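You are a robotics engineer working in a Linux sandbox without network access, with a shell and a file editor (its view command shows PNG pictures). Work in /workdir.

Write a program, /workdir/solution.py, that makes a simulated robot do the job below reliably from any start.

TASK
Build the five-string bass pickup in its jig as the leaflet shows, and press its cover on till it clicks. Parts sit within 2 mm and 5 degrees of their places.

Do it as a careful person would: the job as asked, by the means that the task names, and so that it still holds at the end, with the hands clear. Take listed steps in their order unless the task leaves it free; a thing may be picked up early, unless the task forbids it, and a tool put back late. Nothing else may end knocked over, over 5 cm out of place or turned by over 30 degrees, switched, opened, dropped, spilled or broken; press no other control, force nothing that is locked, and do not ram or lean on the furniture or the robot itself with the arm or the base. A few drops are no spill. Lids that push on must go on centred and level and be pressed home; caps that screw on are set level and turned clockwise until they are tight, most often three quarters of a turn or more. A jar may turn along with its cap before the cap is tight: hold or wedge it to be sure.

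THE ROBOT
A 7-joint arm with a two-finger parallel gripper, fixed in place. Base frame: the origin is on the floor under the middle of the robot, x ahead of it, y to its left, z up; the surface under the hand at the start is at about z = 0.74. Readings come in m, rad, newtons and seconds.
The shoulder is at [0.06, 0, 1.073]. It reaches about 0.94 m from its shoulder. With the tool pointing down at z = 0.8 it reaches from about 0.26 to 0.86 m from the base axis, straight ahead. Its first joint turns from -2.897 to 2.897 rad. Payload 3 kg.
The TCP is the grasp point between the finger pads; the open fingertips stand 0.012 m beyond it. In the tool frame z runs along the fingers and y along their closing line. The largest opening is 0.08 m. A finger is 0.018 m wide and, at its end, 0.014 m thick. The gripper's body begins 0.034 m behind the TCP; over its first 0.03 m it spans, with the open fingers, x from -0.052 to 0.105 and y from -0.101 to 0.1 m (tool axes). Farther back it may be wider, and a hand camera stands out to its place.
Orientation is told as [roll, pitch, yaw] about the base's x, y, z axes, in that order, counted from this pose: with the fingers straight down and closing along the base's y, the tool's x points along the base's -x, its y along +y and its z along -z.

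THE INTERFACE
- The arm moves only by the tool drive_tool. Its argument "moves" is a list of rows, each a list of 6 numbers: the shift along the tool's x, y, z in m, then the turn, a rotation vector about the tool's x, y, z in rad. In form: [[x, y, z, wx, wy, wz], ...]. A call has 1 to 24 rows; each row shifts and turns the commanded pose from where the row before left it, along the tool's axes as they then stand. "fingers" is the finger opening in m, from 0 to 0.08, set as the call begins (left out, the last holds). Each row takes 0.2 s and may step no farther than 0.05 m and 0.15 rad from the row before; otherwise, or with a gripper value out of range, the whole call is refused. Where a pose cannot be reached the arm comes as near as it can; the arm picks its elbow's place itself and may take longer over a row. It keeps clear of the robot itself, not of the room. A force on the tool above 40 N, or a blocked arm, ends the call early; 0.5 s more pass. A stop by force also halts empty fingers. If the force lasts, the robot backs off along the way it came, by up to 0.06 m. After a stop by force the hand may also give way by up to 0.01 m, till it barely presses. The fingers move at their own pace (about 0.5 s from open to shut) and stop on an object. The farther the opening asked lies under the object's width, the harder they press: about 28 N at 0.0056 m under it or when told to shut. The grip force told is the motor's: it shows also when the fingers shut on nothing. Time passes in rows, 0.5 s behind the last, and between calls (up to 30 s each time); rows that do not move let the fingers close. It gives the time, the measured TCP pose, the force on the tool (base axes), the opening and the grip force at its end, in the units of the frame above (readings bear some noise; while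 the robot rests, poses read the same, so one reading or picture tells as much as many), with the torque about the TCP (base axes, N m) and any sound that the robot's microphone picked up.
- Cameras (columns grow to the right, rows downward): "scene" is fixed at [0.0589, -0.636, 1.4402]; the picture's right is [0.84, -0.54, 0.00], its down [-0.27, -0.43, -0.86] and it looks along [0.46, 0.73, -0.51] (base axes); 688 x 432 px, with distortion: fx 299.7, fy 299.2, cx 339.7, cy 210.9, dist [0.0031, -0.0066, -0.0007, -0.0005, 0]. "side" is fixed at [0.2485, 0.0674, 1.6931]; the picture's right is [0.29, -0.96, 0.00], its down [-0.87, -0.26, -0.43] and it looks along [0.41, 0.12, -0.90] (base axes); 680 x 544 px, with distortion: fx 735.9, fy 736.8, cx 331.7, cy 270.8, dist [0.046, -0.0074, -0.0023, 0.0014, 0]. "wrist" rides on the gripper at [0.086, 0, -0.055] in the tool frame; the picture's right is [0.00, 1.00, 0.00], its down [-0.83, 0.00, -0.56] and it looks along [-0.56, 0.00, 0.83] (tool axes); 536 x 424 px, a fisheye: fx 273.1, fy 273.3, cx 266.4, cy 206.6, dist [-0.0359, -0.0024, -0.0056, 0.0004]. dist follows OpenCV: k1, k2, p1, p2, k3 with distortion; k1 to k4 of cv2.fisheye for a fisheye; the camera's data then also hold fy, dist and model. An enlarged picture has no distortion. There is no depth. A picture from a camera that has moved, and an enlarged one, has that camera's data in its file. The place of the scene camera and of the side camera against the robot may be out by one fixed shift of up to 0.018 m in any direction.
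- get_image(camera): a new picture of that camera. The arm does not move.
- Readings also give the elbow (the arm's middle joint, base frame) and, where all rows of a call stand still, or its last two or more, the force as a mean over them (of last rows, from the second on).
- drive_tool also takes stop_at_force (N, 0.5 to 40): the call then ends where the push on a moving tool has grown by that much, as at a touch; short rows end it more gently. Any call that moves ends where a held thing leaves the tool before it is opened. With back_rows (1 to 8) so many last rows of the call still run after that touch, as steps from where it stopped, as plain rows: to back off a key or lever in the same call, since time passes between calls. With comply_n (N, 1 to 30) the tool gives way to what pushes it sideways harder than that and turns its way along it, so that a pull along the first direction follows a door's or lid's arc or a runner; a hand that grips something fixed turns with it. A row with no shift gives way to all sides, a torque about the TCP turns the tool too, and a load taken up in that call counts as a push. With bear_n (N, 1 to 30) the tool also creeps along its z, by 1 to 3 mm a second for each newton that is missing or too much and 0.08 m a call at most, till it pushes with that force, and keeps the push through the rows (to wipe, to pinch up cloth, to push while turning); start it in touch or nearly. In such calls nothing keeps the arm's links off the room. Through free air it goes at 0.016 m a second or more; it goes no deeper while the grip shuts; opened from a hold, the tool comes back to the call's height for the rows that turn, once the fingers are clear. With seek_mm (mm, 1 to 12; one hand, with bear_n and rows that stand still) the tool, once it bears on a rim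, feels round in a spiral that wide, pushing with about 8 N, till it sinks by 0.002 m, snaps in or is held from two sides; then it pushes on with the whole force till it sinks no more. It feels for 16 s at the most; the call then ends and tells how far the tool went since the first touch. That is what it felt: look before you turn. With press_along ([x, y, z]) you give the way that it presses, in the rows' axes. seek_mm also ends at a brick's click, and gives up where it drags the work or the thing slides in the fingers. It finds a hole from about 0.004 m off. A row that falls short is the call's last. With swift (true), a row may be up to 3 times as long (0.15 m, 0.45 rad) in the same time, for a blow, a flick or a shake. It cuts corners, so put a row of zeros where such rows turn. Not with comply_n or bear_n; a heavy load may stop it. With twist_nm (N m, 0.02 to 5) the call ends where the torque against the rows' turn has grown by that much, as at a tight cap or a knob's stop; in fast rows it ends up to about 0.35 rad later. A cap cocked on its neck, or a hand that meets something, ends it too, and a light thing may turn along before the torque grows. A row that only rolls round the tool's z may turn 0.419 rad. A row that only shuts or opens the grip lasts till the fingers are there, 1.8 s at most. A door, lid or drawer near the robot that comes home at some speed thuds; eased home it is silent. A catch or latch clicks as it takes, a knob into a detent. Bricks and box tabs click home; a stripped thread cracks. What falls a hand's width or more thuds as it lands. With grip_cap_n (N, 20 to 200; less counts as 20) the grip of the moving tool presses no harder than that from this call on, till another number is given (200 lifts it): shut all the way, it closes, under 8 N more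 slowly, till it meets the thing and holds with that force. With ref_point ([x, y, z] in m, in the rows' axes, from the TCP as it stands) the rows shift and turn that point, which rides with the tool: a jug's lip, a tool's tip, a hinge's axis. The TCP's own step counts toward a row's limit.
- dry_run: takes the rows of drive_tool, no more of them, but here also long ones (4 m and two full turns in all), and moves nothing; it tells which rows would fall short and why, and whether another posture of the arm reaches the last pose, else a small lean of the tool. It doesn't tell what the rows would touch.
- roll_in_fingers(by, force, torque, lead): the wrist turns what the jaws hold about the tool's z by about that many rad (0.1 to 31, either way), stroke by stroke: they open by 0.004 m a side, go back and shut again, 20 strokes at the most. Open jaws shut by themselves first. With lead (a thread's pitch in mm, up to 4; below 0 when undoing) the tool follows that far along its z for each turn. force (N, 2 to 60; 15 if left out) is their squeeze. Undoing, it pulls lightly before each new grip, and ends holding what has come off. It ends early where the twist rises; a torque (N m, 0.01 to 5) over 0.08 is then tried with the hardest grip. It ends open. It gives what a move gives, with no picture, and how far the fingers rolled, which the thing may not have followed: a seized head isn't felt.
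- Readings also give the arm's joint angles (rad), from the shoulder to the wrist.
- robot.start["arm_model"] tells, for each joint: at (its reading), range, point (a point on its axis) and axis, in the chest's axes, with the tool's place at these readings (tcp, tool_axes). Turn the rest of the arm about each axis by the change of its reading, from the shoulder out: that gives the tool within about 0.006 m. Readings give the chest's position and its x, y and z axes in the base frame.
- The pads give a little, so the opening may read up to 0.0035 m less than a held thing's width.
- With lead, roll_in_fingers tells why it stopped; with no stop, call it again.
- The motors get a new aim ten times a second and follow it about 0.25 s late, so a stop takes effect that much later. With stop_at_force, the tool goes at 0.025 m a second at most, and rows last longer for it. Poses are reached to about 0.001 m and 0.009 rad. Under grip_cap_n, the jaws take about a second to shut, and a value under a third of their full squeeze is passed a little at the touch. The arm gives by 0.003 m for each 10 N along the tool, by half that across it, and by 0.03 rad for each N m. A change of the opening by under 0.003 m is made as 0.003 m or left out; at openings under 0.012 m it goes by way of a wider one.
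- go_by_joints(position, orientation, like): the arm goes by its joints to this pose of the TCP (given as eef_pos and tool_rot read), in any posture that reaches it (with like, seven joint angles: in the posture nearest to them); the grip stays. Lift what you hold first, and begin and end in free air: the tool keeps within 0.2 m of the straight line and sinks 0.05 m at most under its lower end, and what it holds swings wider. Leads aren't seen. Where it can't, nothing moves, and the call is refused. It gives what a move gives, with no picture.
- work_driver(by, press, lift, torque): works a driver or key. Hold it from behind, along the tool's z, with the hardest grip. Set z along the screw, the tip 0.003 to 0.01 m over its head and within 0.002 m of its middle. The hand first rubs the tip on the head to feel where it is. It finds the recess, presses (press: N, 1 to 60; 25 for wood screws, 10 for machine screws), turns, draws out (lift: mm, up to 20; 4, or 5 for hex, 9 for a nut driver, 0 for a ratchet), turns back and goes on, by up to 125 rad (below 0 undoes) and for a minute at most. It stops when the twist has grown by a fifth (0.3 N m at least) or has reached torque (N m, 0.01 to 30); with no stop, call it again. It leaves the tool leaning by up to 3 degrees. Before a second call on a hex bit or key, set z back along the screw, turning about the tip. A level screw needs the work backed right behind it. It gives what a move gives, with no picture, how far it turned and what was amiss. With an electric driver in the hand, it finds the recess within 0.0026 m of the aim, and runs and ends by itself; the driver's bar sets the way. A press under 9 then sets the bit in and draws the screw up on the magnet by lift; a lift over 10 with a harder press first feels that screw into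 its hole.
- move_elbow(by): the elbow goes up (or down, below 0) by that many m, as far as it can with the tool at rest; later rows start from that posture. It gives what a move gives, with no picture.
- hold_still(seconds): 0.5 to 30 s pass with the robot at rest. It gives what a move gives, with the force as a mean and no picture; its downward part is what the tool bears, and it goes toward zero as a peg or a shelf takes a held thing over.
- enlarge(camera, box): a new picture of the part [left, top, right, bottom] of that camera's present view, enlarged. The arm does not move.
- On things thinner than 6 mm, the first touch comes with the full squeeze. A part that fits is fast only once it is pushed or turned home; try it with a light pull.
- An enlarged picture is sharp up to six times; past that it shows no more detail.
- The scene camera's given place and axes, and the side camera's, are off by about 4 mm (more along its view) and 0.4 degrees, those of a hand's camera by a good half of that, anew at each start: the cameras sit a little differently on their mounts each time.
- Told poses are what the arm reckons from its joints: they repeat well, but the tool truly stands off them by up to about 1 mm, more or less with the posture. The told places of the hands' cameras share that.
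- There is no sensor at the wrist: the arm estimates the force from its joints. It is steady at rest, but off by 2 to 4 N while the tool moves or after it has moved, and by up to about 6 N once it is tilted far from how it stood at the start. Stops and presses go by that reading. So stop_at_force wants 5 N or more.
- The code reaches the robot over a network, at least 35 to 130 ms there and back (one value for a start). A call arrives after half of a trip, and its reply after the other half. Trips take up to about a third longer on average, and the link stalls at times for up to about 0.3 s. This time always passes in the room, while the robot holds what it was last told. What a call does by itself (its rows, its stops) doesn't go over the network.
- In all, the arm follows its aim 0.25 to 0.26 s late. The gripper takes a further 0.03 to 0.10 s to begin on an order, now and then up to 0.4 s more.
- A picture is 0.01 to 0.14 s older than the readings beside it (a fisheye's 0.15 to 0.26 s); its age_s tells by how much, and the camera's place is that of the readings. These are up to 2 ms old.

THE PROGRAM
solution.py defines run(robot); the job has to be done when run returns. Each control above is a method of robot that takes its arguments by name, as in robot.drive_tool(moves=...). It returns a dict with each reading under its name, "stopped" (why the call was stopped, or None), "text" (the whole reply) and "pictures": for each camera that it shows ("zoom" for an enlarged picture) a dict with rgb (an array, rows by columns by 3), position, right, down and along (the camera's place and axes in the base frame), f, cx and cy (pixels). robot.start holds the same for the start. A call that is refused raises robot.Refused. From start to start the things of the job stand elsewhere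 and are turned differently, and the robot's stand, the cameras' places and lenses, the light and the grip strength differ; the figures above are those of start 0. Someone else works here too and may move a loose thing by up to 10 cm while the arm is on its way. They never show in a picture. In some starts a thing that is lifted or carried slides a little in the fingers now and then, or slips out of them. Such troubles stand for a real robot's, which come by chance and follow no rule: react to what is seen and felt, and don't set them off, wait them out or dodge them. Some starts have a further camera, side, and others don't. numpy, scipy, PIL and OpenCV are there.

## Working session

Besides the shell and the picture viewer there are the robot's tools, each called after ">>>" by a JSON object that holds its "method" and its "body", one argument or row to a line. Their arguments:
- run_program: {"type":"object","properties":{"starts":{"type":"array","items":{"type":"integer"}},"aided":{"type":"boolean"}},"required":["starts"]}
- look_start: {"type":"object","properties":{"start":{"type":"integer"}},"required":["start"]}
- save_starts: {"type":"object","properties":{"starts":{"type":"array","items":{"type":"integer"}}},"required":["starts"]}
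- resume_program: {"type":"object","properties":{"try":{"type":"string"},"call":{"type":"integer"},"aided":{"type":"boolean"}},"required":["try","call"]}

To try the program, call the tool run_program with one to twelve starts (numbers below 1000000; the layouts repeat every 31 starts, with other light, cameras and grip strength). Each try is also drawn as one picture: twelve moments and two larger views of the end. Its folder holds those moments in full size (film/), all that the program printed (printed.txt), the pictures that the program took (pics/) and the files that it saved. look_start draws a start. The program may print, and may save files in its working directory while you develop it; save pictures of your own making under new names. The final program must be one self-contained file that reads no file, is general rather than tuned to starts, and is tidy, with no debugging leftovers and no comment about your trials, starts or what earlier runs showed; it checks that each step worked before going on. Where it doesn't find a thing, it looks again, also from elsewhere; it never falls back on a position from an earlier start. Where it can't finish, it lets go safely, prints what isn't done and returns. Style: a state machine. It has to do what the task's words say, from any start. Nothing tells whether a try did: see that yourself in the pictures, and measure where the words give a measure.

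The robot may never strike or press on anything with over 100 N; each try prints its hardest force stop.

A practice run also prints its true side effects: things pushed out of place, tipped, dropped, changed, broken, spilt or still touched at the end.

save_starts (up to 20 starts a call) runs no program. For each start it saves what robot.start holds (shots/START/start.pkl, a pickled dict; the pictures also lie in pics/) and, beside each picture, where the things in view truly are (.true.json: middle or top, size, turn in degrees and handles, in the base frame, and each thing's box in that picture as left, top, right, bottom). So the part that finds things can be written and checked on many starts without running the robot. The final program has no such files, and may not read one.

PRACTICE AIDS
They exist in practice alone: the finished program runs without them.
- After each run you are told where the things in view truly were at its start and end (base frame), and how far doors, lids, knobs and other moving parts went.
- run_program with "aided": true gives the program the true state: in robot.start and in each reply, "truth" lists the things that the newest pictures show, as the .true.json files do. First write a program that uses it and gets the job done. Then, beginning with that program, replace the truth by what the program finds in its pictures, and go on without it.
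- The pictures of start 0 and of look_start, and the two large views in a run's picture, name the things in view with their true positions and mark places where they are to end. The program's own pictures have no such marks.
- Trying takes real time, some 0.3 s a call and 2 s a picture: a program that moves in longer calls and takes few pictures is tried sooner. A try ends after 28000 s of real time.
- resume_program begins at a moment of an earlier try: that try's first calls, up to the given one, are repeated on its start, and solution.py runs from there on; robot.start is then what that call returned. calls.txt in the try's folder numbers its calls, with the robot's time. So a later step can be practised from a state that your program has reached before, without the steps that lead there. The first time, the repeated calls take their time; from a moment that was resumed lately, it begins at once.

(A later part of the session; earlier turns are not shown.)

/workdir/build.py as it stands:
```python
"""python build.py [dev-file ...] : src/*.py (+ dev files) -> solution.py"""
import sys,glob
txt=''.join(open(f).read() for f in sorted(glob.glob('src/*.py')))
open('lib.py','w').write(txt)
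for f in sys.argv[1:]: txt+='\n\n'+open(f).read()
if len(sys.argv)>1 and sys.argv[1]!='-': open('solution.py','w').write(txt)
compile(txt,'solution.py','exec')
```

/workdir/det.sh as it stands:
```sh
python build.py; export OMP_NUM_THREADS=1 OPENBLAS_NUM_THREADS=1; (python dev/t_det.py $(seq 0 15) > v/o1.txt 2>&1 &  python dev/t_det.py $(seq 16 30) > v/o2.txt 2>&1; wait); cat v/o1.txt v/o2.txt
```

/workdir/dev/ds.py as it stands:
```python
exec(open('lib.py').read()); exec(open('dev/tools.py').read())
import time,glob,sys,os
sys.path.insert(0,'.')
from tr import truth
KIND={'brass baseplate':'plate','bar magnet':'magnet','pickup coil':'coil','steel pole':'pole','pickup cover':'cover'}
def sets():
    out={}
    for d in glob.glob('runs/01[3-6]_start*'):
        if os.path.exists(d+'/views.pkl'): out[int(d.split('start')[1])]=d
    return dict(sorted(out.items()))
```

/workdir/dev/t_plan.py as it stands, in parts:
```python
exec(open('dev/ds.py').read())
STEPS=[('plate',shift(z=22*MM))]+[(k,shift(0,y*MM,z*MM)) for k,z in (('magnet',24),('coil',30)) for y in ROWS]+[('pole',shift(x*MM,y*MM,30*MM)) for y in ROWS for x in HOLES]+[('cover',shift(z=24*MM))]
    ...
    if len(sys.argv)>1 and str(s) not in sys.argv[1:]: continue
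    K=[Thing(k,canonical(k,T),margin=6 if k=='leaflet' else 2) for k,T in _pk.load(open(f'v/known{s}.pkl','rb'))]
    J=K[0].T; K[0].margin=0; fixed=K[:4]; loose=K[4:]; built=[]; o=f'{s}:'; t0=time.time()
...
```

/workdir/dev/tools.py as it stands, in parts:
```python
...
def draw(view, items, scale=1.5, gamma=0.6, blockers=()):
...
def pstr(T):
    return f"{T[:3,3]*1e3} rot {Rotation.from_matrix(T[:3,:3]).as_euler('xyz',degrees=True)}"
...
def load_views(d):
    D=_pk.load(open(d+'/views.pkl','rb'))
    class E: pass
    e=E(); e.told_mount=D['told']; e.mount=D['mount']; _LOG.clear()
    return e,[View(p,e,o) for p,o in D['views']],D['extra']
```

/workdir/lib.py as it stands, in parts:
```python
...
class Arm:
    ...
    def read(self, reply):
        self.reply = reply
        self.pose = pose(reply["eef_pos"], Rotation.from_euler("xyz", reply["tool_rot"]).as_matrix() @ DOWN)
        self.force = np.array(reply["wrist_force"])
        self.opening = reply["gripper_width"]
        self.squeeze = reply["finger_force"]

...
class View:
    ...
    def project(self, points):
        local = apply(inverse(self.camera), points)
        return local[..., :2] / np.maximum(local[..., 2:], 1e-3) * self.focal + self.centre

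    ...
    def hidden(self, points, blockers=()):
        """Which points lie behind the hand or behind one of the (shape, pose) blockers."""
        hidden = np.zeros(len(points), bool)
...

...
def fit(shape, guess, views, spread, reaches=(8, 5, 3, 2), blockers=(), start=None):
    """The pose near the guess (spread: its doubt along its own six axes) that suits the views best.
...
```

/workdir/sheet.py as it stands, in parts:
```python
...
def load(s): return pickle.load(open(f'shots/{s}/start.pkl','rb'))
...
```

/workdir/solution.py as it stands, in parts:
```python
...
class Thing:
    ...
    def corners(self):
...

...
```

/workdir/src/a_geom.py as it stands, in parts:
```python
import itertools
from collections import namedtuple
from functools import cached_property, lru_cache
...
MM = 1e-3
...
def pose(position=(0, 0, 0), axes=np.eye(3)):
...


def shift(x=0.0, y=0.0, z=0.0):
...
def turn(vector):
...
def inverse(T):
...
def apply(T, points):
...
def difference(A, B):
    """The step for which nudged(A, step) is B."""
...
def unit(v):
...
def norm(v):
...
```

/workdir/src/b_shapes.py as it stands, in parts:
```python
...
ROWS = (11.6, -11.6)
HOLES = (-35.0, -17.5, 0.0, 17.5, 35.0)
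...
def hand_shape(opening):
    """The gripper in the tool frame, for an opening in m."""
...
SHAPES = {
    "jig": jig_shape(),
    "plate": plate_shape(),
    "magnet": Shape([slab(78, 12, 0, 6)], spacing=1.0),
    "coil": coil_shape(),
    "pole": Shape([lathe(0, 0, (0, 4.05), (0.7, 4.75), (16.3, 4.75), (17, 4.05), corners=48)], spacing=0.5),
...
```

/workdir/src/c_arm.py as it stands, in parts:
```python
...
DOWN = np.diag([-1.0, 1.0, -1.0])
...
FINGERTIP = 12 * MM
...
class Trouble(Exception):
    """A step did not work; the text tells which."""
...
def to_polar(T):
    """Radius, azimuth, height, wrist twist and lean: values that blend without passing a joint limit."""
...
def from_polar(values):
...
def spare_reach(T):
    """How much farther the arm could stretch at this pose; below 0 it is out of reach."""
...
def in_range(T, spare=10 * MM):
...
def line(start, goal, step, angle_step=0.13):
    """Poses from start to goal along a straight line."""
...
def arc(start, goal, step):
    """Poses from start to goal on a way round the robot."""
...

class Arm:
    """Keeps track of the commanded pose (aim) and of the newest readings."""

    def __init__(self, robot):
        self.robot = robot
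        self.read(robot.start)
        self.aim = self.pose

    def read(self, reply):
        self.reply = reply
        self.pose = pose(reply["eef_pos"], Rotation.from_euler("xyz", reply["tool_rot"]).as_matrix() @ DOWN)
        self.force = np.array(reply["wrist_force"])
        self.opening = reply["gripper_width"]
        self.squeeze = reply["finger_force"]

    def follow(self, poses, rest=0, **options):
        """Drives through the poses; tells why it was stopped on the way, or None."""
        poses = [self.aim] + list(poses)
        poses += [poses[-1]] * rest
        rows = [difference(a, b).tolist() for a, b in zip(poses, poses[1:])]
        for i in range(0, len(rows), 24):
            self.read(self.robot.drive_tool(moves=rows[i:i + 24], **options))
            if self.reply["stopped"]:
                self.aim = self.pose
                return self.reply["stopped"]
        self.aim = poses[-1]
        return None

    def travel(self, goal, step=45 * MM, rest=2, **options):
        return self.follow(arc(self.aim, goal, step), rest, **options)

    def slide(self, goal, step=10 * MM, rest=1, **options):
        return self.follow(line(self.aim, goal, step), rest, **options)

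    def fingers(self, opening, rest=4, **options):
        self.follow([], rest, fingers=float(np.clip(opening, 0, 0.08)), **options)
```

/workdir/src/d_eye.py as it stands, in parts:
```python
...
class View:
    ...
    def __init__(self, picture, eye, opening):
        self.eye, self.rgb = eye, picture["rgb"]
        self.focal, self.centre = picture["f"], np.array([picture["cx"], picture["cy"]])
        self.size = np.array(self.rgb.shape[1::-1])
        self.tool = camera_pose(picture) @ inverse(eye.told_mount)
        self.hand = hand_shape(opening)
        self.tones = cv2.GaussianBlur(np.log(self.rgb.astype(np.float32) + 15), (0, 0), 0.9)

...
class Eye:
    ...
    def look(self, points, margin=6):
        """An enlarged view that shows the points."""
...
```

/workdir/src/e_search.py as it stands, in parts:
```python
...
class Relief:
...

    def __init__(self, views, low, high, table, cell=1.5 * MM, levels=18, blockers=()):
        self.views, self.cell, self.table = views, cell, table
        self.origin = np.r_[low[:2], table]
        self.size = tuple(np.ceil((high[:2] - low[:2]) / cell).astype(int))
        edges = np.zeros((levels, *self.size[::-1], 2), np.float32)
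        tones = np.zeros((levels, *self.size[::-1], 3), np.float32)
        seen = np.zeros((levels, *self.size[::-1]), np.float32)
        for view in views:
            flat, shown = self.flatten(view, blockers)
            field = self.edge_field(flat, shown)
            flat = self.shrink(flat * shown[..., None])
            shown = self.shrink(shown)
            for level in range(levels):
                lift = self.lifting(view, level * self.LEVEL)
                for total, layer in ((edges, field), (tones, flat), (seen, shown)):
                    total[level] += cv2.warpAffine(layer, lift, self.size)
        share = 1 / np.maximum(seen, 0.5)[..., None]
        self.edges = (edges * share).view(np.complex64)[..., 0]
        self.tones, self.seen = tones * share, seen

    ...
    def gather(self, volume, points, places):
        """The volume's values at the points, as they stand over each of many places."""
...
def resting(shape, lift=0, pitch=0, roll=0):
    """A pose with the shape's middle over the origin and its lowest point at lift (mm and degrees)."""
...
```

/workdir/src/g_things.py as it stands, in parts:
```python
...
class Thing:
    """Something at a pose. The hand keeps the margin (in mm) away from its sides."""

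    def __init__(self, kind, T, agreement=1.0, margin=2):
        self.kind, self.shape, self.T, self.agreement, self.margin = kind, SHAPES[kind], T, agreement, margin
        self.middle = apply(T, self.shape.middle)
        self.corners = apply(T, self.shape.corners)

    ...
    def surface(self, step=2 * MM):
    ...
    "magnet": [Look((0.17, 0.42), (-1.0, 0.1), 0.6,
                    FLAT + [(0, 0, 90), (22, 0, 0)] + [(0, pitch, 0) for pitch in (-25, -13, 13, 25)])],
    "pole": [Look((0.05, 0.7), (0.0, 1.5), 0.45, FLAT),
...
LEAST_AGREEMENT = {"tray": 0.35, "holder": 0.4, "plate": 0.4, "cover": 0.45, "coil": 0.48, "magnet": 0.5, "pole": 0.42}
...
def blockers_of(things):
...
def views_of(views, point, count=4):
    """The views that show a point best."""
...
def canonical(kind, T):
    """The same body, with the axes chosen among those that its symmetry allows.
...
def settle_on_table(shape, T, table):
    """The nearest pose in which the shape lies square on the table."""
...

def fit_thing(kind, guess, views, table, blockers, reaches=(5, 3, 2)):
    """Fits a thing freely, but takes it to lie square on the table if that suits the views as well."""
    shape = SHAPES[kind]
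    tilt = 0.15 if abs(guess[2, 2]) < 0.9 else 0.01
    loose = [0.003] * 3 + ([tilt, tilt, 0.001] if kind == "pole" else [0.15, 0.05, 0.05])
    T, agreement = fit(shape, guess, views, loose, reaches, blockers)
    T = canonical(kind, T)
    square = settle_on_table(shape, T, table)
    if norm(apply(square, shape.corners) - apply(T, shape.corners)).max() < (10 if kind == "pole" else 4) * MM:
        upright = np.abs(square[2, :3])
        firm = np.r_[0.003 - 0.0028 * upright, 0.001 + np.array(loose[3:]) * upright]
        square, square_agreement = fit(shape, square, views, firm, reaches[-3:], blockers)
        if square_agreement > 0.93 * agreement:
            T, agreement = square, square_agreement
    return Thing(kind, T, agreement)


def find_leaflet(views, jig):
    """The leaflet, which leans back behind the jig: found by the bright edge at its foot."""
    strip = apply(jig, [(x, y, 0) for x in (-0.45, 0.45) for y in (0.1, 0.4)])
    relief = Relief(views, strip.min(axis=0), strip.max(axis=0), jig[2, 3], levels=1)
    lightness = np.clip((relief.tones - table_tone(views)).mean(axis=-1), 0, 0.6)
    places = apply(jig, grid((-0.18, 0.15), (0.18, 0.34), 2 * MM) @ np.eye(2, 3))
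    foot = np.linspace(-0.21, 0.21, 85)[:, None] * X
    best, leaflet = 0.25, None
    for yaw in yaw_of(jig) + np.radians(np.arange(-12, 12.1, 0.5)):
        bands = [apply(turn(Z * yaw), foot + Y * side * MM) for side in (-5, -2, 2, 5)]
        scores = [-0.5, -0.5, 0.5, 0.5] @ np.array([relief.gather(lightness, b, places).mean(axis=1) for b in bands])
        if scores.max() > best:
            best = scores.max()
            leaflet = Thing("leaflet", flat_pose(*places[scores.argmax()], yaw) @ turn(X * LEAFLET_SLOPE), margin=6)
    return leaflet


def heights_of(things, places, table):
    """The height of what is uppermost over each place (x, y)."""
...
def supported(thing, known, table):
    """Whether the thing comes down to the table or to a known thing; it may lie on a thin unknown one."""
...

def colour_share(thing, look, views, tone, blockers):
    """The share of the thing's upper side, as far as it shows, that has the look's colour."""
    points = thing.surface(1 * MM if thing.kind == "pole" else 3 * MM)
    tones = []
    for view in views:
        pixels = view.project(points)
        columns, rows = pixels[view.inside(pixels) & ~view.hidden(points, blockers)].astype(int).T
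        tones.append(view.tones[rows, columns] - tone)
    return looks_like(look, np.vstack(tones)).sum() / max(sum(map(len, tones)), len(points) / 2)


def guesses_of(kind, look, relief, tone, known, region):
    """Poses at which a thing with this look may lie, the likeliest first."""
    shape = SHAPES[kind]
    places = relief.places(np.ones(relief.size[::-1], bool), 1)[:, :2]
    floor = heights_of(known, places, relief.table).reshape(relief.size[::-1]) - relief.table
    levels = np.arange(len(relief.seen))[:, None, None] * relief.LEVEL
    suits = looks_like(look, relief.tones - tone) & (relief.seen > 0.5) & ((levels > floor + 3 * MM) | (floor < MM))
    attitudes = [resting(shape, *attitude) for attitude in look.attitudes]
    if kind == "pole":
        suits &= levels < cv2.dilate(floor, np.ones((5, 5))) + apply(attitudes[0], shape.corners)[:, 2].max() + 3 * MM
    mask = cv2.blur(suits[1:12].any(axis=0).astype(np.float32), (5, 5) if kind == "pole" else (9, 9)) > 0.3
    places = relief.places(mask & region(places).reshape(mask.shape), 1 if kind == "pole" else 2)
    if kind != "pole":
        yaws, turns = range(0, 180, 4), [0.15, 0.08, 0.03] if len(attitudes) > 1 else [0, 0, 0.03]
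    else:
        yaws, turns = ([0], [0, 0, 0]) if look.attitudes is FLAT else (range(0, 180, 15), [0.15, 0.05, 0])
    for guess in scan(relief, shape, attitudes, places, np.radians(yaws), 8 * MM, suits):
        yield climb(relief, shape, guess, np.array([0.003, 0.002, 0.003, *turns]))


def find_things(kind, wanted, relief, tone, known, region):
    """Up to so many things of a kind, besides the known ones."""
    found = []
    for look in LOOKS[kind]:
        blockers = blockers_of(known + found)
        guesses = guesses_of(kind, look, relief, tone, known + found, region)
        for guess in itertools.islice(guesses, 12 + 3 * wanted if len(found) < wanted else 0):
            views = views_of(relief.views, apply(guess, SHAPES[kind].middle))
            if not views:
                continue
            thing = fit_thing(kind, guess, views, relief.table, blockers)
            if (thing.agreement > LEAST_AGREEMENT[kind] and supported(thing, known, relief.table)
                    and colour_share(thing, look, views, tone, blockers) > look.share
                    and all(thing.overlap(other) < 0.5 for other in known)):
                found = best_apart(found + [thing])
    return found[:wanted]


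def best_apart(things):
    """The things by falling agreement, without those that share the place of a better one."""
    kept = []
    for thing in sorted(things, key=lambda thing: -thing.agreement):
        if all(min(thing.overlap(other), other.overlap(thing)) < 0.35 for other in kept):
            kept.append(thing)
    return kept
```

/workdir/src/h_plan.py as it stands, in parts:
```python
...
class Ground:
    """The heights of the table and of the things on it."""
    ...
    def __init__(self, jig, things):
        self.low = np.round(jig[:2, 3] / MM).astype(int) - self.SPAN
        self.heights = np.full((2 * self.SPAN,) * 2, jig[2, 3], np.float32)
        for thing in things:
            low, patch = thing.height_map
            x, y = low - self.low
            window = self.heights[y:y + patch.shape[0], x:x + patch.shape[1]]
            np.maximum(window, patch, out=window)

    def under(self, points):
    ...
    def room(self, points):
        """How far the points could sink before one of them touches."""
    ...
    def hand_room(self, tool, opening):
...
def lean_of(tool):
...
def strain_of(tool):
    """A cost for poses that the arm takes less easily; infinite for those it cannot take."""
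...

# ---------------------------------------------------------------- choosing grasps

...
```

```bash
cd /workdir && python - <<'E'
s=open('src/g_things.py').read()
old=s[s.index('def best_apart'):]
new='''def best_apart(things, views):
    """The things by falling merit, without those that are another reading of a better one."""
    def same(a, b):
        view = views_of(views, a.middle, 1)[0]
        hulls = [cv2.convexHull(view.project(thing.corners).astype(np.float32)) for thing in (a, b)]
        return cv2.intersectConvexConvex(*hulls)[0] > 0.45 * min(map(cv2.contourArea, hulls))

    kept = []
    for thing in sorted(things, key=lambda thing: -thing.agreement - 0.15 * thing.on_table):
        if not any(same(thing, other) for other in kept):
            kept.append(thing)
    return kept
'''
s=s.replace(old,new).replace("best_apart(found + [thing])","best_apart(found + [thing], relief.views)")
s=s.replace("            if (thing.agreement > LEAST_AGREEMENT[kind] and supported(thing, known, relief.table)\n","            views = views_of(relief.views, thing.middle)\n            if (views and thing.agreement > LEAST_AGREEMENT[kind] and supported(thing, known, relief.table)\n")
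s=s.replace('''agreement=1.0, margin=2):
        self.kind, self.shape, self.T, self.agreement, self.margin = kind, SHAPES[kind], T, agreement, margin
''','''agreement=1.0, margin=2, on_table=False):
        self.kind, self.shape, self.T = kind, SHAPES[kind], T
        self.agreement, self.margin, self.on_table = agreement, margin, on_table
''')
old=s[s.index('def fit_thing'):s.index('def find_leaflet')]
new='''def fit_thing(kind, guess, views, table, blockers, reaches=(5, 3, 2), doubt=3 * MM):
    """Fits a thing freely, but takes it to lie square on the table if that suits the views as well."""
    shape = SHAPES[kind]
    tilt = 0.15 if abs(guess[2, 2]) < 0.9 else 0.01
    turns = np.array([tilt, tilt, 0.001] if kind == "pole" else [0.15, 0.05, 0.05])
    T, agreement = fit(shape, guess, views, np.r_[[doubt] * 3, turns], reaches, blockers)
    T = canonical(kind, T)
    square = settle_on_table(shape, T, table)
    if norm(apply(square, shape.corners) - apply(T, shape.corners)).max() < 10 * MM:
        upright = np.abs(square[2, :3])
        firm = np.r_[doubt - (doubt - 0.3 * MM) * upright, 0.001 + turns * upright]
        square, square_agreement = fit(shape, square, views, firm, (reaches[0], 3, 2), blockers)
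        if square_agreement > 0.93 * agreement:
            return Thing(kind, square, square_agreement, on_table=True)
    return Thing(kind, T, agreement)


'''
s=s.replace(old,new)
open('src/g_things.py','w').write(s)
E
bash det.sh | grep '!!'; cat > dev/t_show.py <<'E'
exec(open('dev/ds.py').read())
ims=[]
for a in sys.argv[1:]:
    s,px,py=map(int,a.split(','))
    e,vs,x=load_views(sets()[62+s]); J=x['jig']; vs=vs[x['n1']:]
    K=[Thing(*k) for k in _pk.load(open(f'v/known{s}.pkl','rb'))]; p=apply(J,[px*MM,py*MM,0.008]); v=views_of(vs,p)[0]
    im=draw(v,[(k.shape,k.T) for k in K],1.3); u=(v.project(np.array(p))*1.3).astype(int); im=cv2.copyMakeBorder(im,150,150,150,150,0)[u[1]:u[1]+300,u[0]:u[0]+300].copy()
    cv2.putText(im,str(s),(3,16),0,0.6,(0,255,255),2); ims.append(im)
ims+=[0*ims[0]]*(-len(ims)%5)
cv2.imwrite('v/a.png',np.vstack([np.hstack(ims[i:i+5]) for i in range(0,len(ims),5)]))
E
python dev/t_show.py 1,-85,177 1,-237,197 1,136,153 2,-153,162 6,-29,61 12,-143,190 13,49,53 16,258,76 19,-95,204 20,137,23 21,-124,89 25,-242,26 28,-78,-77 25,-165,179 21,-225,185
```

```text
26: tra 0.79 hol 0.93 pla 0.84 cov 0.82 coi 0.86 mag 0.88 !!pole 0.61 d189 pol!!9 0.55 20s
```

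View /workdir/v/a.png

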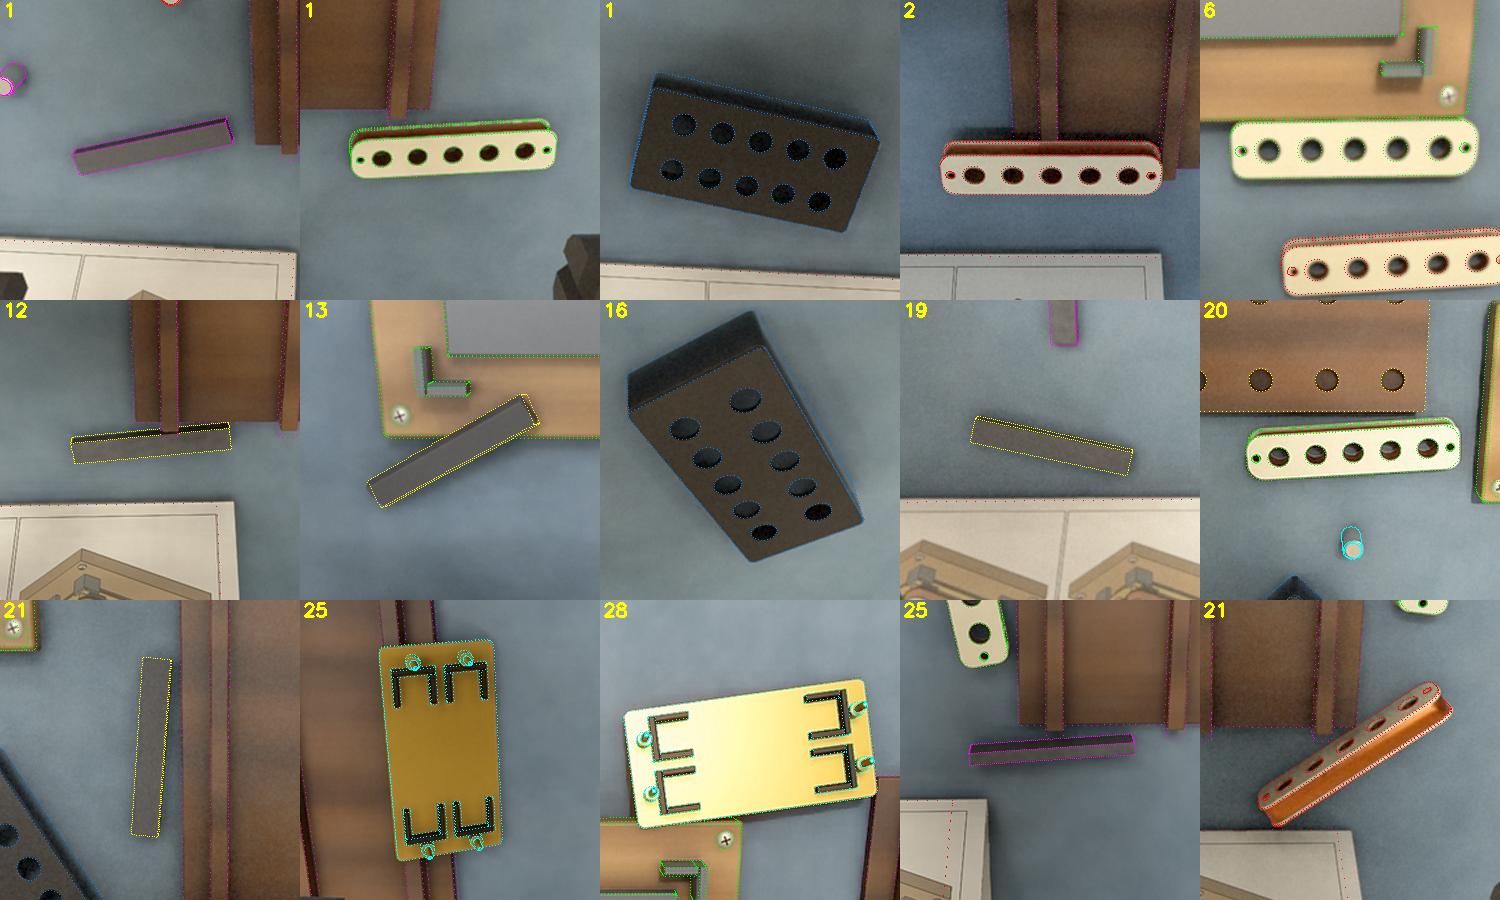

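```bash
cd /workdir && python - <<'E'
s=open('src/c_arm.py').read()
s=s[:s.index('class Arm')]+'''class Arm:
    """Drives the tool and keeps the newest readings."""

    def __init__(self, robot):
        self.robot = robot
        self.clicks = 0
        self.read(robot.start)

    def read(self, reply):
        self.reply = reply
        self.pose = pose(reply["eef_pos"], Rotation.from_euler("xyz", reply["tool_rot"]).as_matrix() @ DOWN)
        self.opening = reply["gripper_width"]
        self.clicks += "click" in str(reply.get("sound", ""))

    def follow(self, poses, rest=0, **options):
        """Drives through the poses. Tells whether a touch that was asked for ended the move."""
        poses = [self.pose] + list(poses)
        poses += [poses[-1]] * rest
        rows = [difference(a, b).tolist() for a, b in zip(poses, poses[1:])]
        for i in range(0, len(rows), 24):
            self.read(self.robot.drive_tool(moves=rows[i:i + 24], **options))
            reason = self.reply["stopped"]
            if reason and "as much as was asked" in reason:
                return True
            if reason:
                raise Trouble(reason)
        return False

    def travel(self, goal, rest=3, **options):
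        self.follow(arc(self.pose, goal, 45 * MM), rest, **options)

    def slide(self, goal, step=10 * MM, rest=2, **options):
        return self.follow(line(self.pose, goal, step), rest, **options)

    def feel(self, goal, step=1 * MM, force=6):
        """Moves slowly toward the goal and tells whether it touched something on the way."""
        return self.slide(goal, step, stop_at_force=force)

    def settle(self, goal, tolerance=0.8 * MM):
        for _ in range(3):
            miss = difference(self.pose, goal)
            if norm(miss[:3]) < tolerance and norm(miss[3:]) < 0.012:
                break
            self.slide(goal)

    def rise(self, height, step=10 * MM):
        self.slide(shift(z=height) @ self.pose, step)

    def fingers(self, opening, rest=4):
        self.follow([], rest, fingers=float(np.clip(opening, 0, 0.08)))
'''
open('src/c_arm.py','w').write(s)

s=open('src/d_eye.py').read()
s=s.replace("self.hand = hand_shape(opening)","self.hand = hand_shape(round(opening, 4))")
open('src/d_eye.py','w').write(s)

s=open('src/g_things.py').read()
s=s.replace('''    best, leaflet = 0.25, None
''','''    ends = np.outer([1, -1], np.linspace(0.213, 0.24, 10)).reshape(-1, 1) * X + 2 * MM * Y
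    best, leaflet = 0.2, None
''').replace('''        if scores.max() > best:
''','''        scores -= 0.15 * relief.gather(lightness, apply(turn(Z * yaw), ends), places).mean(axis=1)
        if scores.max() > best:
''')
s=s.replace('''    attitudes = [resting(shape, *attitude) for attitude in look.attitudes]
    if kind == "pole":''','''    attitudes = [resting(shape, *attitude) for attitude in look.attitudes]
    if kind in SEATS:
        tops = {round(seat[2, 3] / MM) + SIDES[thing.kind] for thing in known if thing.built for seat in SEATS[thing.kind]}
        attitudes += [shift(z=top * MM) @ attitudes[0] for top in tops | {22}]
    if kind == "pole":''')
s=s.replace("suits[1:12].any(axis=0)","suits[1:].any(axis=0)").replace("FLAT + [(0, 0, 90), (22, 0, 0)]","FLAT + [(0, 0, 90)]")
s=s.replace('''margin=2, on_table=False):''','''margin=2, on_table=False, built=False):''').replace('''self.on_table = agreement, margin, on_table
''','''self.on_table, self.built = agreement, margin, on_table, built
''')
open('src/g_things.py','w').write(s)

s=open('src/e_search.py').read()
s=s.replace("levels=18,","levels=21,")
open('src/e_search.py','w').write(s)

s=open('src/b_shapes.py').read()
s+='''
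# The height of each part's sides (mm), and its seats on the jig in the leaflet's order.
SIDES = {"plate": 2, "magnet": 6, "coil": 12, "pole": 17, "cover": 21}
SEATS = {
    "plate": [shift(z=22 * MM)],
    "magnet": [shift(0, y * MM, 24 * MM) for y in ROWS],
    "coil": [shift(0, y * MM, 30 * MM) for y in ROWS],
    "pole": [shift(x * MM, y * MM, 30 * MM) for y in ROWS for x in HOLES],
    "cover": [shift(z=24 * MM)],
}
'''
open('src/b_shapes.py','w').write(s)

s=open('src/h_plan.py').read()
s=s[:s.index('# ---------------------------------------------------------------- choosing grasps')]
s+='''def route(start, goal, ground, body):
    """Poses that take the body (points in the tool frame) up, across and to just above the goal."""
    a, b = to_polar(start), to_polar(goal)
    table = ground.heights[0, 0]
    for rise, pull in sorted(itertools.product((0, 0.03, 0.07, 0.13), (0, 0.05, 0.12, 0.2)), key=sum):
        height = max(table + 0.08 + rise, a[2], b[2])
        vias = [from_polar([max(p[0] - back, min(p[0], 0.36)), p[1], height, *p[3:]])
                for p, back in ((a, 0), (a, pull), (b, pull), (b, 0))]
        across = [T for p, q in zip(vias, vias[1:]) for T in arc(p, q, 20 * MM)]
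        least = min(12 * MM, *[ground.room(apply(T, body)) - 2 * MM for T in (vias[0], vias[-1])])
        if least > 3 * MM and all(spare_reach(T) > 0 and ground.room(apply(T, body)) > least for T in across):
            legs = [arc(p, q, 40 * MM) for p, q in zip(vias, vias[1:]) if not np.allclose(p, q)]
            return line(start, vias[0], 25 * MM) + [T for leg in [vias[:1], *legs] for T in leg + leg[-1:]]
    raise Trouble("there is no clear way for the hand")


# ---------------------------------------------------------------- choosing grasps

# For each kind of part (mm): how deep the fingertips may go down its sides (the best first), how far
# above its seat it begins to enter, and how far above its seat it may be let go.
Handling = namedtuple("Handling", "depths entry drop")
HANDLING = {
    "plate": Handling((6, 4, 1.9), 7.0, 1.0),
    "magnet": Handling((5.2, 4.2, 3.4, 2.7), 4.4, 3.3),
    "coil": Handling((9, 6.5, 4.2, 3.2), 8.0, 5.5),
    "pole": Handling((7, 5.5), 12.0, 8.0),
    "cover": Handling((14, 10, 6), 23.0, 0.5),
}
RELEASE = 4 * MM
TIP_HALF = 6.5 * MM

# tool: where the hand shuts; opening: how it comes there; held: the part's pose in the tool frame.
Grasp = namedtuple("Grasp", "tool opening width held cost")
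# tool: where the hand lets go; goal: the part's pose at rest; drop: how far above it that is.
Placing = namedtuple("Placing", "tool goal drop cost")


def is_toppled(thing):
    return thing.T[2, 2] < 0.7


def grasp_frame(thing):
    """A frame in the middle of the part's upper side, x along it, with its length and its width."""
    length, width, height = thing.shape.high - thing.shape.low
    middle = thing.T @ shift(*thing.shape.middle)
    if not is_toppled(thing):
        return thing.T @ shift(z=SIDES[thing.kind] * MM), length, width
    if thing.kind == "pole":
        return middle @ turn(Y * np.pi / 2 * np.sign(thing.T[2, 0])) @ shift(z=width / 2), height, width
    return middle @ turn(-X * np.pi / 2) @ shift(z=width / 2), length, height


def fingertips_at(frame, offset, depth, yaw, pitch, roll=0.0):
    """The tool pose that has the fingertips' lowest edge so deep under a point of the frame's x axis."""
    tip = frame @ shift(offset, 0, TIP_HALF * abs(np.sin(pitch)) - depth)
    return tip @ turn(X * roll) @ turn(Z * yaw) @ turn(Y * pitch) @ pose(axes=DOWN) @ shift(z=-FINGERTIP)


def grasp_options(thing, style):
    """(cost, offset, depth, yaw, pitch, roll) of ways to take a part, the best first.

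    The style is "square" (the pads flat on its sides), "easy" (a few of these) or "askew"."""
    frame, length, width = grasp_frame(thing)
    depths, yaws, pitches, rolls = HANDLING[thing.kind].depths, (0, 180), range(-32, 33, 8), (0,)
    offsets = [u for u in range(-40, 41, 8) if abs(u) * MM < length / 2 - 10 * MM]
    if thing.kind == "pole" and is_toppled(thing):
        depths, offsets, pitches = (8.9,), (-6, -3, 0, 3, 6), (-42, -38, -34, -30, -15, 0, 15, 30, 34, 38, 42)
    elif thing.kind == "pole":
        offsets, yaws = (0,), range(0, 360, 15)
    elif is_toppled(thing):
        depths = (9, 6, 4)
    if style == "easy":
        offsets, depths, pitches = offsets[1::3], depths[-1:] if thing.kind == "plate" else depths[:1], (-8, 0, 8)
    if style == "askew":
        tilt = np.degrees(np.arcsin(frame[2, 1]))
        rolls = (-tilt, -tilt / 2) if abs(tilt) > 4 else (-7, 7)
        pitches = pitches[::2]
    options = []
    for offset, yaw, pitch, roll in itertools.product(offsets, yaws, pitches, rolls):
        for rank, depth in enumerate(depths):
            cost = abs(offset) / 25 + abs(pitch) / 15 + 0.3 * rank
            sunk = depth * MM + (width / 2 * abs(np.sin(np.radians(roll))) if thing.kind == "plate" else 0)
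            options.append((cost, offset * MM, sunk, *np.radians([yaw, pitch, roll])))
    return sorted(options)


def way_in(tool):
    """The direction from which the hand comes down on a part: as upright as the fingers allow."""
    return unit(Z - tool[:3, 1] * tool[2, 1])


def grasps(thing, ground, style="square"):
    """Yields the grasps for which there is room, roughly the best first."""
    frame, _, width = grasp_frame(thing)
    least_room = -0.7 * MM if thing.kind == "plate" else 0.3 * MM
    gaps = (20,) if style == "easy" else (14, 9, 5)
    for cost, *option in grasp_options(thing, style):
        tool = fingertips_at(frame, *option)
        cost += strain_of(tool)
        if cost == np.inf or ground.hand_room(tool, width) < least_room:
            continue
        above = shift(*way_in(tool) * 12 * MM) @ tool
        for gap in gaps:
            if all(ground.hand_room(T, width + gap * MM) > least_room for T in (tool, above)):
                yield Grasp(tool, width + gap * MM, width, inverse(tool) @ thing.T, cost + 10 / gap)
                break


def best_placing(held, width, goals, ground, most_drop):
    """The best way to bring a held part to one of the goals, or None."""
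    best = None
    for goal in goals:
        tool = goal @ inverse(held)
        cost = strain_of(tool)
        if cost < (best.cost if best else np.inf):
            drop = max(0.0, 0.4 * MM - min(ground.hand_room(tool, width + gap) for gap in (0, RELEASE)))
            if drop <= most_drop and (best is None or cost + 100 * drop < best.cost):
                best = Placing(shift(z=drop) @ tool, goal, drop, cost + 100 * drop)
    return best


def best_grasp(options, placing_for, tried):
    """The best of the grasps after which placing_for(held, width) finds a placing, or None."""
    untried = (g for g in options if not any(np.allclose(g.held, held, atol=0.004) for held in tried))
    pairs = ((grasp, placing_for(grasp.held, grasp.width)) for grasp in untried)
    good = (grasp._replace(cost=grasp.cost + placing.cost) for grasp, placing in pairs if placing)
    return min(itertools.islice(good, 50), key=lambda grasp: grasp.cost, default=None)


# ---------------------------------------------------------------- sliding a part that cannot be grasped

DRAG_STEP = 6 * MM


def presses(thing, ground):
    """(tool pose, opening) with which both fingertips rest on the part, one behind the other; the best first."""
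    frame, length, _ = grasp_frame(thing)
    opening = 16 * MM if thing.kind == "plate" else length - 50 * MM
    tools = [fingertips_at(frame, 0, 0, *np.radians([yaw, pitch])) for yaw in (90, 270) for pitch in range(-40, 41, 5)]
    usable = [tool for tool in tools if strain_of(tool) < np.inf and ground.hand_room(tool, opening) > 0]
    return [(tool, opening) for tool in sorted(usable, key=strain_of)]


def drag_path(thing, tool, opening, ground):
    """The shortest way (level shifts) along which the part slides to where it is easy to take, or None."""
    outline = apply(thing.T, thing.shape.solids[0].corners)
    underside = thing.surface(3 * MM) - Z * (SIDES[thing.kind] * MM - 2 * MM)
    underside[:, 2] = np.maximum(underside[:, 2], outline[:, 2].min() + 2 * MM)

    def blocked(offset):
        points = underside + offset
        return (ground.under(points) > points[:, 2]).sum()

    queue, seen = [(0.0, (0, 0), [np.zeros(3)], blocked(0))], set()
    while queue:
        length, cell, path, rubbing = heapq.heappop(queue)
        if cell in seen or length > 25:
            continue
        seen.add(cell)
        moved = Thing(thing.kind, shift(*path[-1]) @ thing.T)
        if rubbing == 0 and length > 1 and next(grasps(moved, ground, "easy"), None):
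            return path[1:]
        for dx, dy in itertools.product((-1, 0, 1), repeat=2):
            following = (cell[0] + dx, cell[1] + dy)
            offset = np.r_[following, 0] * DRAG_STEP
            hand = shift(*offset) @ tool
            if (following not in seen and blocked(offset) <= rubbing and in_range(hand, 2 * MM)
                    and ground.hand_room(hand, opening) > 0):
                heapq.heappush(queue, (length + np.hypot(dx, dy) + 0.05 * blocked(offset) + 1e-9 * len(queue),
                                       following, path + [offset], blocked(offset)))
    return None
'''
s=s.replace('''    outline = apply(thing.T, thing.shape.solids[0].corners)
''','').replace("outline[:, 2].min() + 2 * MM","thing.corners[:, 2].min() + 2 * MM")
s=s.replace('''    queue, seen = [(0.0, (0, 0), [np.zeros(3)], blocked(0))], set()
    while queue:
        length, cell, path, rubbing = heapq.heappop(queue)
        if cell in seen or length > 25:
            continue
        seen.add(cell)
        moved = Thing(thing.kind, shift(*path[-1]) @ thing.T)
        if rubbing == 0 and length > 1 and next(grasps(moved, ground, "easy"), None):
            return path[1:]
''','''    queue, seen = [(0.0, [(0, 0)], blocked(0))], set()
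    while queue:
        length, path, rubbing = heapq.heappop(queue)
        cell = path[-1]
        if cell in seen or len(path) > 26:
            continue
        seen.add(cell)
        moved = Thing(thing.kind, shift(*np.multiply(cell, DRAG_STEP)) @ thing.T)
        if rubbing == 0 and len(path) > 2 and next(grasps(moved, ground, "easy"), None):
            return np.array(path[1:]) * DRAG_STEP
''').replace('''                heapq.heappush(queue, (length + np.hypot(dx, dy) + 0.05 * blocked(offset) + 1e-9 * len(queue),
                                       following, path + [offset], blocked(offset)))
''','''                cost = length + np.hypot(dx, dy) + 0.05 * blocked(offset)
                heapq.heappush(queue, (cost, path + [following], blocked(offset)))
''')
open('src/h_plan.py','w').write(s)
s=open('src/a_geom.py').read()
s=s.replace("import itertools\n","import heapq\nimport itertools\n",1)
open('src/a_geom.py','w').write(s)
E
cat > dev/t_plan.py <<'E'
exec(open('dev/ds.py').read())
for s in range(31):
    if len(sys.argv)>1 and str(s) not in sys.argv[1:]: continue
    K=[Thing(k,canonical(k,T),margin=6 if k=='leaflet' else 2) for k,T in _pk.load(open(f'v/known{s}.pkl','rb'))]
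    J=K[0].T; K[0].margin=1; fixed=K[:4]; loose=K[4:]; built=[]; o=f'{s}:'; t0=time.time()
    for kind,seat in [(k,q) for k in SEATS for q in SEATS[k]]:
        goals=[J@seat@turn(Z*a) for a in (np.arange(24)*np.pi/12 if kind=='pole' else (0,np.pi))]
        res=[]
        for t in [t for t in loose if t.kind==kind]:
            g=Ground(J,fixed+built+[q for q in loose if q is not t])
            b=None if is_toppled(t) else best_grasp(grasps(t,g),lambda h,w:best_placing(h,w,goals,g,HANDLING[kind].drop*MM),[])
            if b: res.append((b.cost,t,b,'')); 
            if b and kind=='pole': break
            if not b:
                b=next(grasps(t,g),None); tag='STAGE'
                if not b:
                    tag='ASKEW' if next(grasps(t,g,'askew'),None) else 'NONE'
                    for tool,op in presses(t,g)[:3]:
                        p=drag_path(t,tool,op,g)
                        if p is not None: tag+=f' drag{(p[-1]@J[:2,:2]*1e3).round()} lean{np.degrees(lean_of(tool)):.0f}'; break
                res.append((100,t,b,tag))
        if not res: continue
        c,t,b,tag=min(res,key=lambda r:r[0]); loose.remove(t); built.append(Thing(kind,J@seat,margin=1))
        if tag: o+=f' {kind}:{tag}'
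    if o[-1]!=':': print(o,f'{time.time()-t0:.0f}s',flush=True)
E
bash det.sh | grep '!!'; export OMP_NUM_THREADS=1; (python dev/t_plan.py $(seq 0 15) > v/o1.txt 2>&1 &  python dev/t_plan.py $(seq 16 30) > v/o2.txt 2>&1; wait); cat v/o1.txt v/o2.txt; grep -rh -i "sound\|heard\|click" runs/0*/printed.txt | cut -c1-200 | sort | uniq -c | head
```

```text
26: tra 0.79 hol 0.93 pla 0.84 cov 0.82 coi 0.86 mag 0.88 !!pole 0.61 d189 pol!!9 0.55 20s
1: magnet:ASKEW drag[ -0. -17.] lean5 coil:ASKEW drag[-42. -17.] lean10 cover:ASKEW drag[ -4. -13.] lean10 4s
2: coil:ASKEW drag[ 21. -38.] lean32 4s
4: magnet:NONE drag[ -4. -30.] lean15 3s
6: coil:NONE drag[-0. 24.] lean0 4s
9: coil:STAGE 3s
12: magnet:NONE 3s
13: magnet:NONE drag[ 0. 34.] lean14 4s
16: cover:NONE drag[-36. -36.] lean30 4s
18: cover:NONE drag[  0. -24.] lean15 3s
19: magnet:NONE coil:STAGE 7s
20: coil:NONE drag[ 0. 17.] lean0 4s
21: magnet:NONE drag[18. -6.] lean0 coil:STAGE 3s
22: cover:NONE drag[ 21. -98.] lean35 5s
25: plate:NONE magnet:STAGE 28s
28: plate:ASKEW 15s
```

```bash
cd /workdir && cat > dev/t_p2.py <<'E'
exec(open('dev/ds.py').read())
for s,kind,p in ((12,'magnet',(-143,190)),(19,'magnet',(-95,204)),(25,'plate',(-242,26))):
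    K=[Thing(k,canonical(k,T),margin=6 if k=='leaflet' else 2) for k,T in _pk.load(open(f'v/known{s}.pkl','rb'))]; J=K[0].T
    t=min([k for k in K if k.kind==kind],key=lambda k:norm(apply(inverse(J),k.middle)[:2]*1e3-p)); g=Ground(J,[k for k in K if k is not t])
    print(s,pstr(inverse(J)@t.T),pstr(inverse(J)@K[1].T))
    P=presses(t,g); print([(round(np.degrees(lean_of(a))),round(spare_reach(a)*1e3)) for a,b in P])
    if kind=='plate':
        fr,_,w=grasp_frame(t); print([(np.degrees(o[-1]).round(),round(o[2]*1e3,1),round(g.hand_room(fingertips_at(fr,*o[1:]),w)*1e3,1),round(g.hand_room(fingertips_at(fr,*o[1:]),w+5e-3)*1e3,1)) for o in grasp_options(t,'askew') if o[1]==0 and o[3]==0 and o[4]==0])
    for a,b in P: print(drag_path(t,a,b,g) is not None,end=' ')
E
python dev/t_p2.py; python dev/t_c.py pole 26
```

```text
12 [-142.88  188.53   -0.18] rot [  -0.     -0.   -173.94] [ 22. 230.   0.] rot [62.  0.  1.]
[]
19 [-94.67 204.16  -0.3 ] rot [-11.05   0.89 166.09] [ -6. 236.   0.] rot [62.   0.   0.5]
[(6, 76), (11, 90), (16, 104), (21, 116), (26, 126), (26, 126), (31, 135), (36, 140), (41, 144)]
False False False False False False False False False 25 [-239.06   25.54    9.48] rot [-21.23  -0.06  89.88] [ 74. 212.   0.] rot [62.  0.  1.]
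[(1, 231), (4, 233), (6, 229), (9, 233), (11, 226), (1, 231), (14, 233), (4, 233), (16, 222), (6, 229), (19, 232), (9, 233), (21, 217), (11, 226), (14, 233), (26, 212), (16, 222), (19, 232), (31, 205), (21, 217), (36, 199), (26, 212), (41, 191), (31, 205)]
[(np.float64(11.0), np.float64(10.7), np.float64(-6.0), np.float64(-6.5)), (np.float64(21.0), np.float64(15.2), np.float64(-9.4), np.float64(-9.4)), (np.float64(11.0), np.float64(8.7), np.float64(-4.2), np.float64(-4.6)), (np.float64(21.0), np.float64(13.2), np.float64(-7.6), np.float64(-7.6)), (np.float64(11.0), np.float64(6.6), np.float64(-2.2), np.float64(-2.7)), (np.float64(21.0), np.float64(11.1), np.float64(-5.6), np.float64(-5.6))]
False False False False False False False False False False False False False False False False False False False False False False False False 26 [327.    32.36   7.5 ] 3 [ 0.91 -1.08 -3.2 ] [0.25 0.18 0.  ] 0.61 0.7123287671232876 [0.76] 0.7894736842105263 2.0
 guess 0 [ 0.29 -1.67  0.  ] [0. 0. 0.] [ 0.86 -1.22 -2.71] [0.18 0.14 0.  ] 0.5990439542509068 True
```

```bash
cd /workdir && python - <<'E'
s=open('src/g_things.py').read()
old=s[s.index('def fit_thing'):s.index('def find_leaflet')]
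new='''def fit_thing(kind, guess, views, table, others, reaches=(5, 3, 2)):
    """Fits a thing freely, but takes it to lie square on the table if that suits the views nearly as well."""
    shape, blockers = SHAPES[kind], blockers_of(others)
    tilt = 0.15 if abs(guess[2, 2]) < 0.9 else 0.01
    turns = np.array([tilt, tilt, 0.001] if kind == "pole" else [0.15, 0.05, 0.05])
    T, agreement = fit(shape, guess, views, np.r_[[3 * MM] * 3, turns], reaches, blockers)
    T = canonical(kind, T)
    square = settle_on_table(shape, T, table)
    if norm(apply(square, shape.corners) - apply(T, shape.corners)).max() < 10 * MM:
        upright = np.abs(square[2, :3])
        firm = np.r_[(3 - 2.7 * upright) * MM, 0.001 + turns * upright]
        square, square_agreement = fit(shape, square, views, firm, reaches, blockers)
        propped = heights_of(others, apply(T, shape.points)[:, :2], table).max() > table
        if square_agreement > (0.95 if propped else 0.75) * agreement:
            return Thing(kind, square, square_agreement, on_table=True)
    return Thing(kind, T, agreement)


'''
s=s.replace(old,new)
s=s.replace("thing = fit_thing(kind, guess, views, relief.table, blockers)","thing = fit_thing(kind, guess, views, relief.table, others)")
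s=s.replace('''        blockers = blockers_of(known + found)
        guesses = guesses_of(kind, look, relief, tone, known + found, region)
''','''        others = known + found
        guesses = guesses_of(kind, look, relief, tone, others, region)
''').replace("colour_share(thing, look, views, tone, blockers) > look.share","colour_share(thing, look, views, tone, others) > look.share")
s=s.replace("def colour_share(thing, look, views, tone, blockers):","def colour_share(thing, look, views, tone, others):").replace("~view.hidden(points, blockers)].astype","~view.hidden(points, blockers_of(others))].astype")
open('src/g_things.py','w').write(s)

s=open('src/h_plan.py').read()
old=s[s.index('def fingertips_at'):s.index('def way_in')]
new='''def fingertips_at(frame, x, y, depth, yaw, pitch):
    """The tool pose with the fingertips so deep under a place on the frame (in mm and degrees)."""
    yaw, pitch = np.radians([yaw, pitch])
    tip = frame @ shift(x * MM, y * MM, TIP_HALF * abs(np.sin(pitch)) - depth * MM)
    return tip @ turn(Z * yaw) @ turn(Y * pitch) @ pose(axes=DOWN) @ shift(z=-FINGERTIP)


def grasp_options(thing, easy):
    """(cost, offset, depth, yaw, pitch) of the ways to take a part across its width, the best first."""
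    _, length, _ = grasp_frame(thing)
    depths, yaws, pitches = HANDLING[thing.kind].depths, (0, 180), range(-32, 33, 8)
    offsets = [offset for offset in range(-40, 41, 8) if abs(offset) * MM < length / 2 - 10 * MM]
    if thing.kind == "pole" and is_toppled(thing):
        depths, offsets, pitches = (8.9,), (-6, -3, 0, 3, 6), (-42, -38, -34, -30, -15, 0, 15, 30, 34, 38, 42)
    elif thing.kind == "pole":
        offsets, yaws = (0,), range(0, 360, 15)
    elif is_toppled(thing):
        depths = (9, 6, 4)
    if easy:
        offsets, pitches = [offset for offset in offsets if offset in (-16, 0, 16)], (-8, 0, 8)
        depths = depths[-1:] if thing.kind == "plate" else depths[:1]
    return sorted((abs(offset) / 25 + abs(pitch) / 15 + 0.3 * rank, offset, depth, yaw, pitch)
                  for offset, yaw, pitch, (rank, depth) in itertools.product(offsets, yaws, pitches, enumerate(depths)))


'''
s=s.replace(old,new)
s=s.replace('''def grasps(thing, ground, style="square"):''','''def grasps(thing, ground, easy=False):''')
s=s.replace('''(20,) if style == "easy" else''','''(22,) if easy else''')
s=s.replace('''    for cost, *option in grasp_options(thing, style):
        tool = fingertips_at(frame, *option)
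''','''    for cost, offset, depth, yaw, pitch in grasp_options(thing, easy):
        tool = fingertips_at(frame, offset, 0, depth, yaw, pitch)
''')
old=s[s.index('def presses'):s.index('def drag_path')]
new='''def presses(thing, ground):
    """(tool pose, opening) with which the fingertips rest on the part, one behind the other; the best first."""
    frame, length, _ = grasp_frame(thing)
    wide = 16 * MM if thing.kind == "plate" else length - 50 * MM
    ways = [(0, wide, 0, 0)] + [(1 + abs(x) / 10 + abs(askew) / 15, 0, x, askew)
                                for x in (0, -12, 12, -22, 22) for askew in (0, -20, 20)]
    found = []
    for (cost, opening, x, askew), y, yaw, pitch in itertools.product(ways, (0, -4, 4), (90, 270), range(-40, 41, 5)):
        tool = fingertips_at(frame, x, y, 0, yaw + askew, pitch)
        cost += strain_of(tool) + abs(y) / 4
        if cost < np.inf and ground.hand_room(tool, opening) > 0:
            found.append((cost, tool, opening))
    return [way[1:] for way in sorted(found, key=lambda way: way[0])]


'''
s=s.replace(old,new)
s=s.replace('''        moved = Thing(thing.kind, shift(*np.multiply(cell, DRAG_STEP)) @ thing.T)
        if rubbing == 0 and len(path) > 2 and next(grasps(moved, ground, "easy"), None):
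''','''        if rubbing == 0 and len(path) > 2 and is_easy(shift(*np.multiply(cell, DRAG_STEP))):
''').replace('''    queue, seen = [''','''    def is_easy(move):
        moved = Thing(thing.kind, move @ level)
        return ground.room(moved.surface()) > 1 * MM and next(grasps(moved, ground, easy=True), None)

    leaning = np.abs(thing.T[2, :3]).max() < 0.997
    level = settle_on_table(thing.shape, thing.T, ground.table) if leaning else thing.T
    queue, seen = [''')
s=s.replace('''        self.low = np.round(jig[:2, 3] / MM).astype(int) - self.SPAN
        self.heights = np.full((2 * self.SPAN,) * 2, jig[2, 3], np.float32)''','''        self.table = jig[2, 3]
        self.low = np.round(jig[:2, 3] / MM).astype(int) - self.SPAN
        self.heights = np.full((2 * self.SPAN,) * 2, self.table, np.float32)''')
s=s.replace("    table = ground.heights[0, 0]\n","").replace("max(table + 0.08 + rise","max(ground.table + 0.08 + rise")
open('src/h_plan.py','w').write(s)
s=open('dev/t_plan.py').read()
s=s.replace("tag='ASKEW' if next(grasps(t,g,'askew'),None) else 'NONE'","tag='NONE'").replace("presses(t,g)[:3]","presses(t,g)[:6]").replace("lean{np.degrees(lean_of(tool)):.0f}","lean{np.degrees(lean_of(tool)):.0f} op{op:.3f}")
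open('dev/t_plan.py','w').write(s)
E
bash det.sh | grep '!!'; export OMP_NUM_THREADS=1; (python dev/t_plan.py $(seq 0 15) > v/o1.txt 2>&1 &  python dev/t_plan.py $(seq 16 30) > v/o2.txt 2>&1; wait); cat v/o1.txt v/o2.txt
```

```text
14: tra 0.71 hol 0.89 pla 0.66 cov 0.80 coi 0.69 mag 0.56 !!pole 0.43 d277 pol!!9 0.44 20s
1: magnet:NONE drag[ -4. -13.] lean5 op0.028 coil:NONE drag[-42. -17.] lean10 op0.050 cover:NONE drag[ -4. -13.] lean10 op0.055 5s
2: coil:NONE drag[ 55. -30.] lean32 op0.050 5s
4: magnet:NONE drag[ -4. -30.] lean15 op0.028 4s
6: coil:NONE drag[-0. 30.] lean0 op0.050 4s
9: coil:STAGE 3s
12: magnet:NONE drag[144. -51.] lean25 op0.000 8s
13: magnet:NONE drag[ 9. 17.] lean14 op0.028 4s
14: pole:NONE drag[-30. -30.] lean20 op-0.033 3s
16: cover:NONE 10s
18: cover:NONE drag[  0. -24.] lean15 op0.055 4s
19: magnet:NONE drag[  0. -48.] lean5 op0.028 coil:STAGE 5s
20: coil:NONE drag[-4. 21.] lean0 op0.050 4s
21: magnet:NONE drag[24.  0.] lean0 op0.028 coil:STAGE 4s
22: cover:NONE drag[  21. -106.] lean35 op0.055 5s
25: plate:NONE drag[-54.  -0.] lean1 op0.016 magnet:STAGE 4s
28: plate:NONE drag[-8. -8.] lean2 op0.016 4s
```

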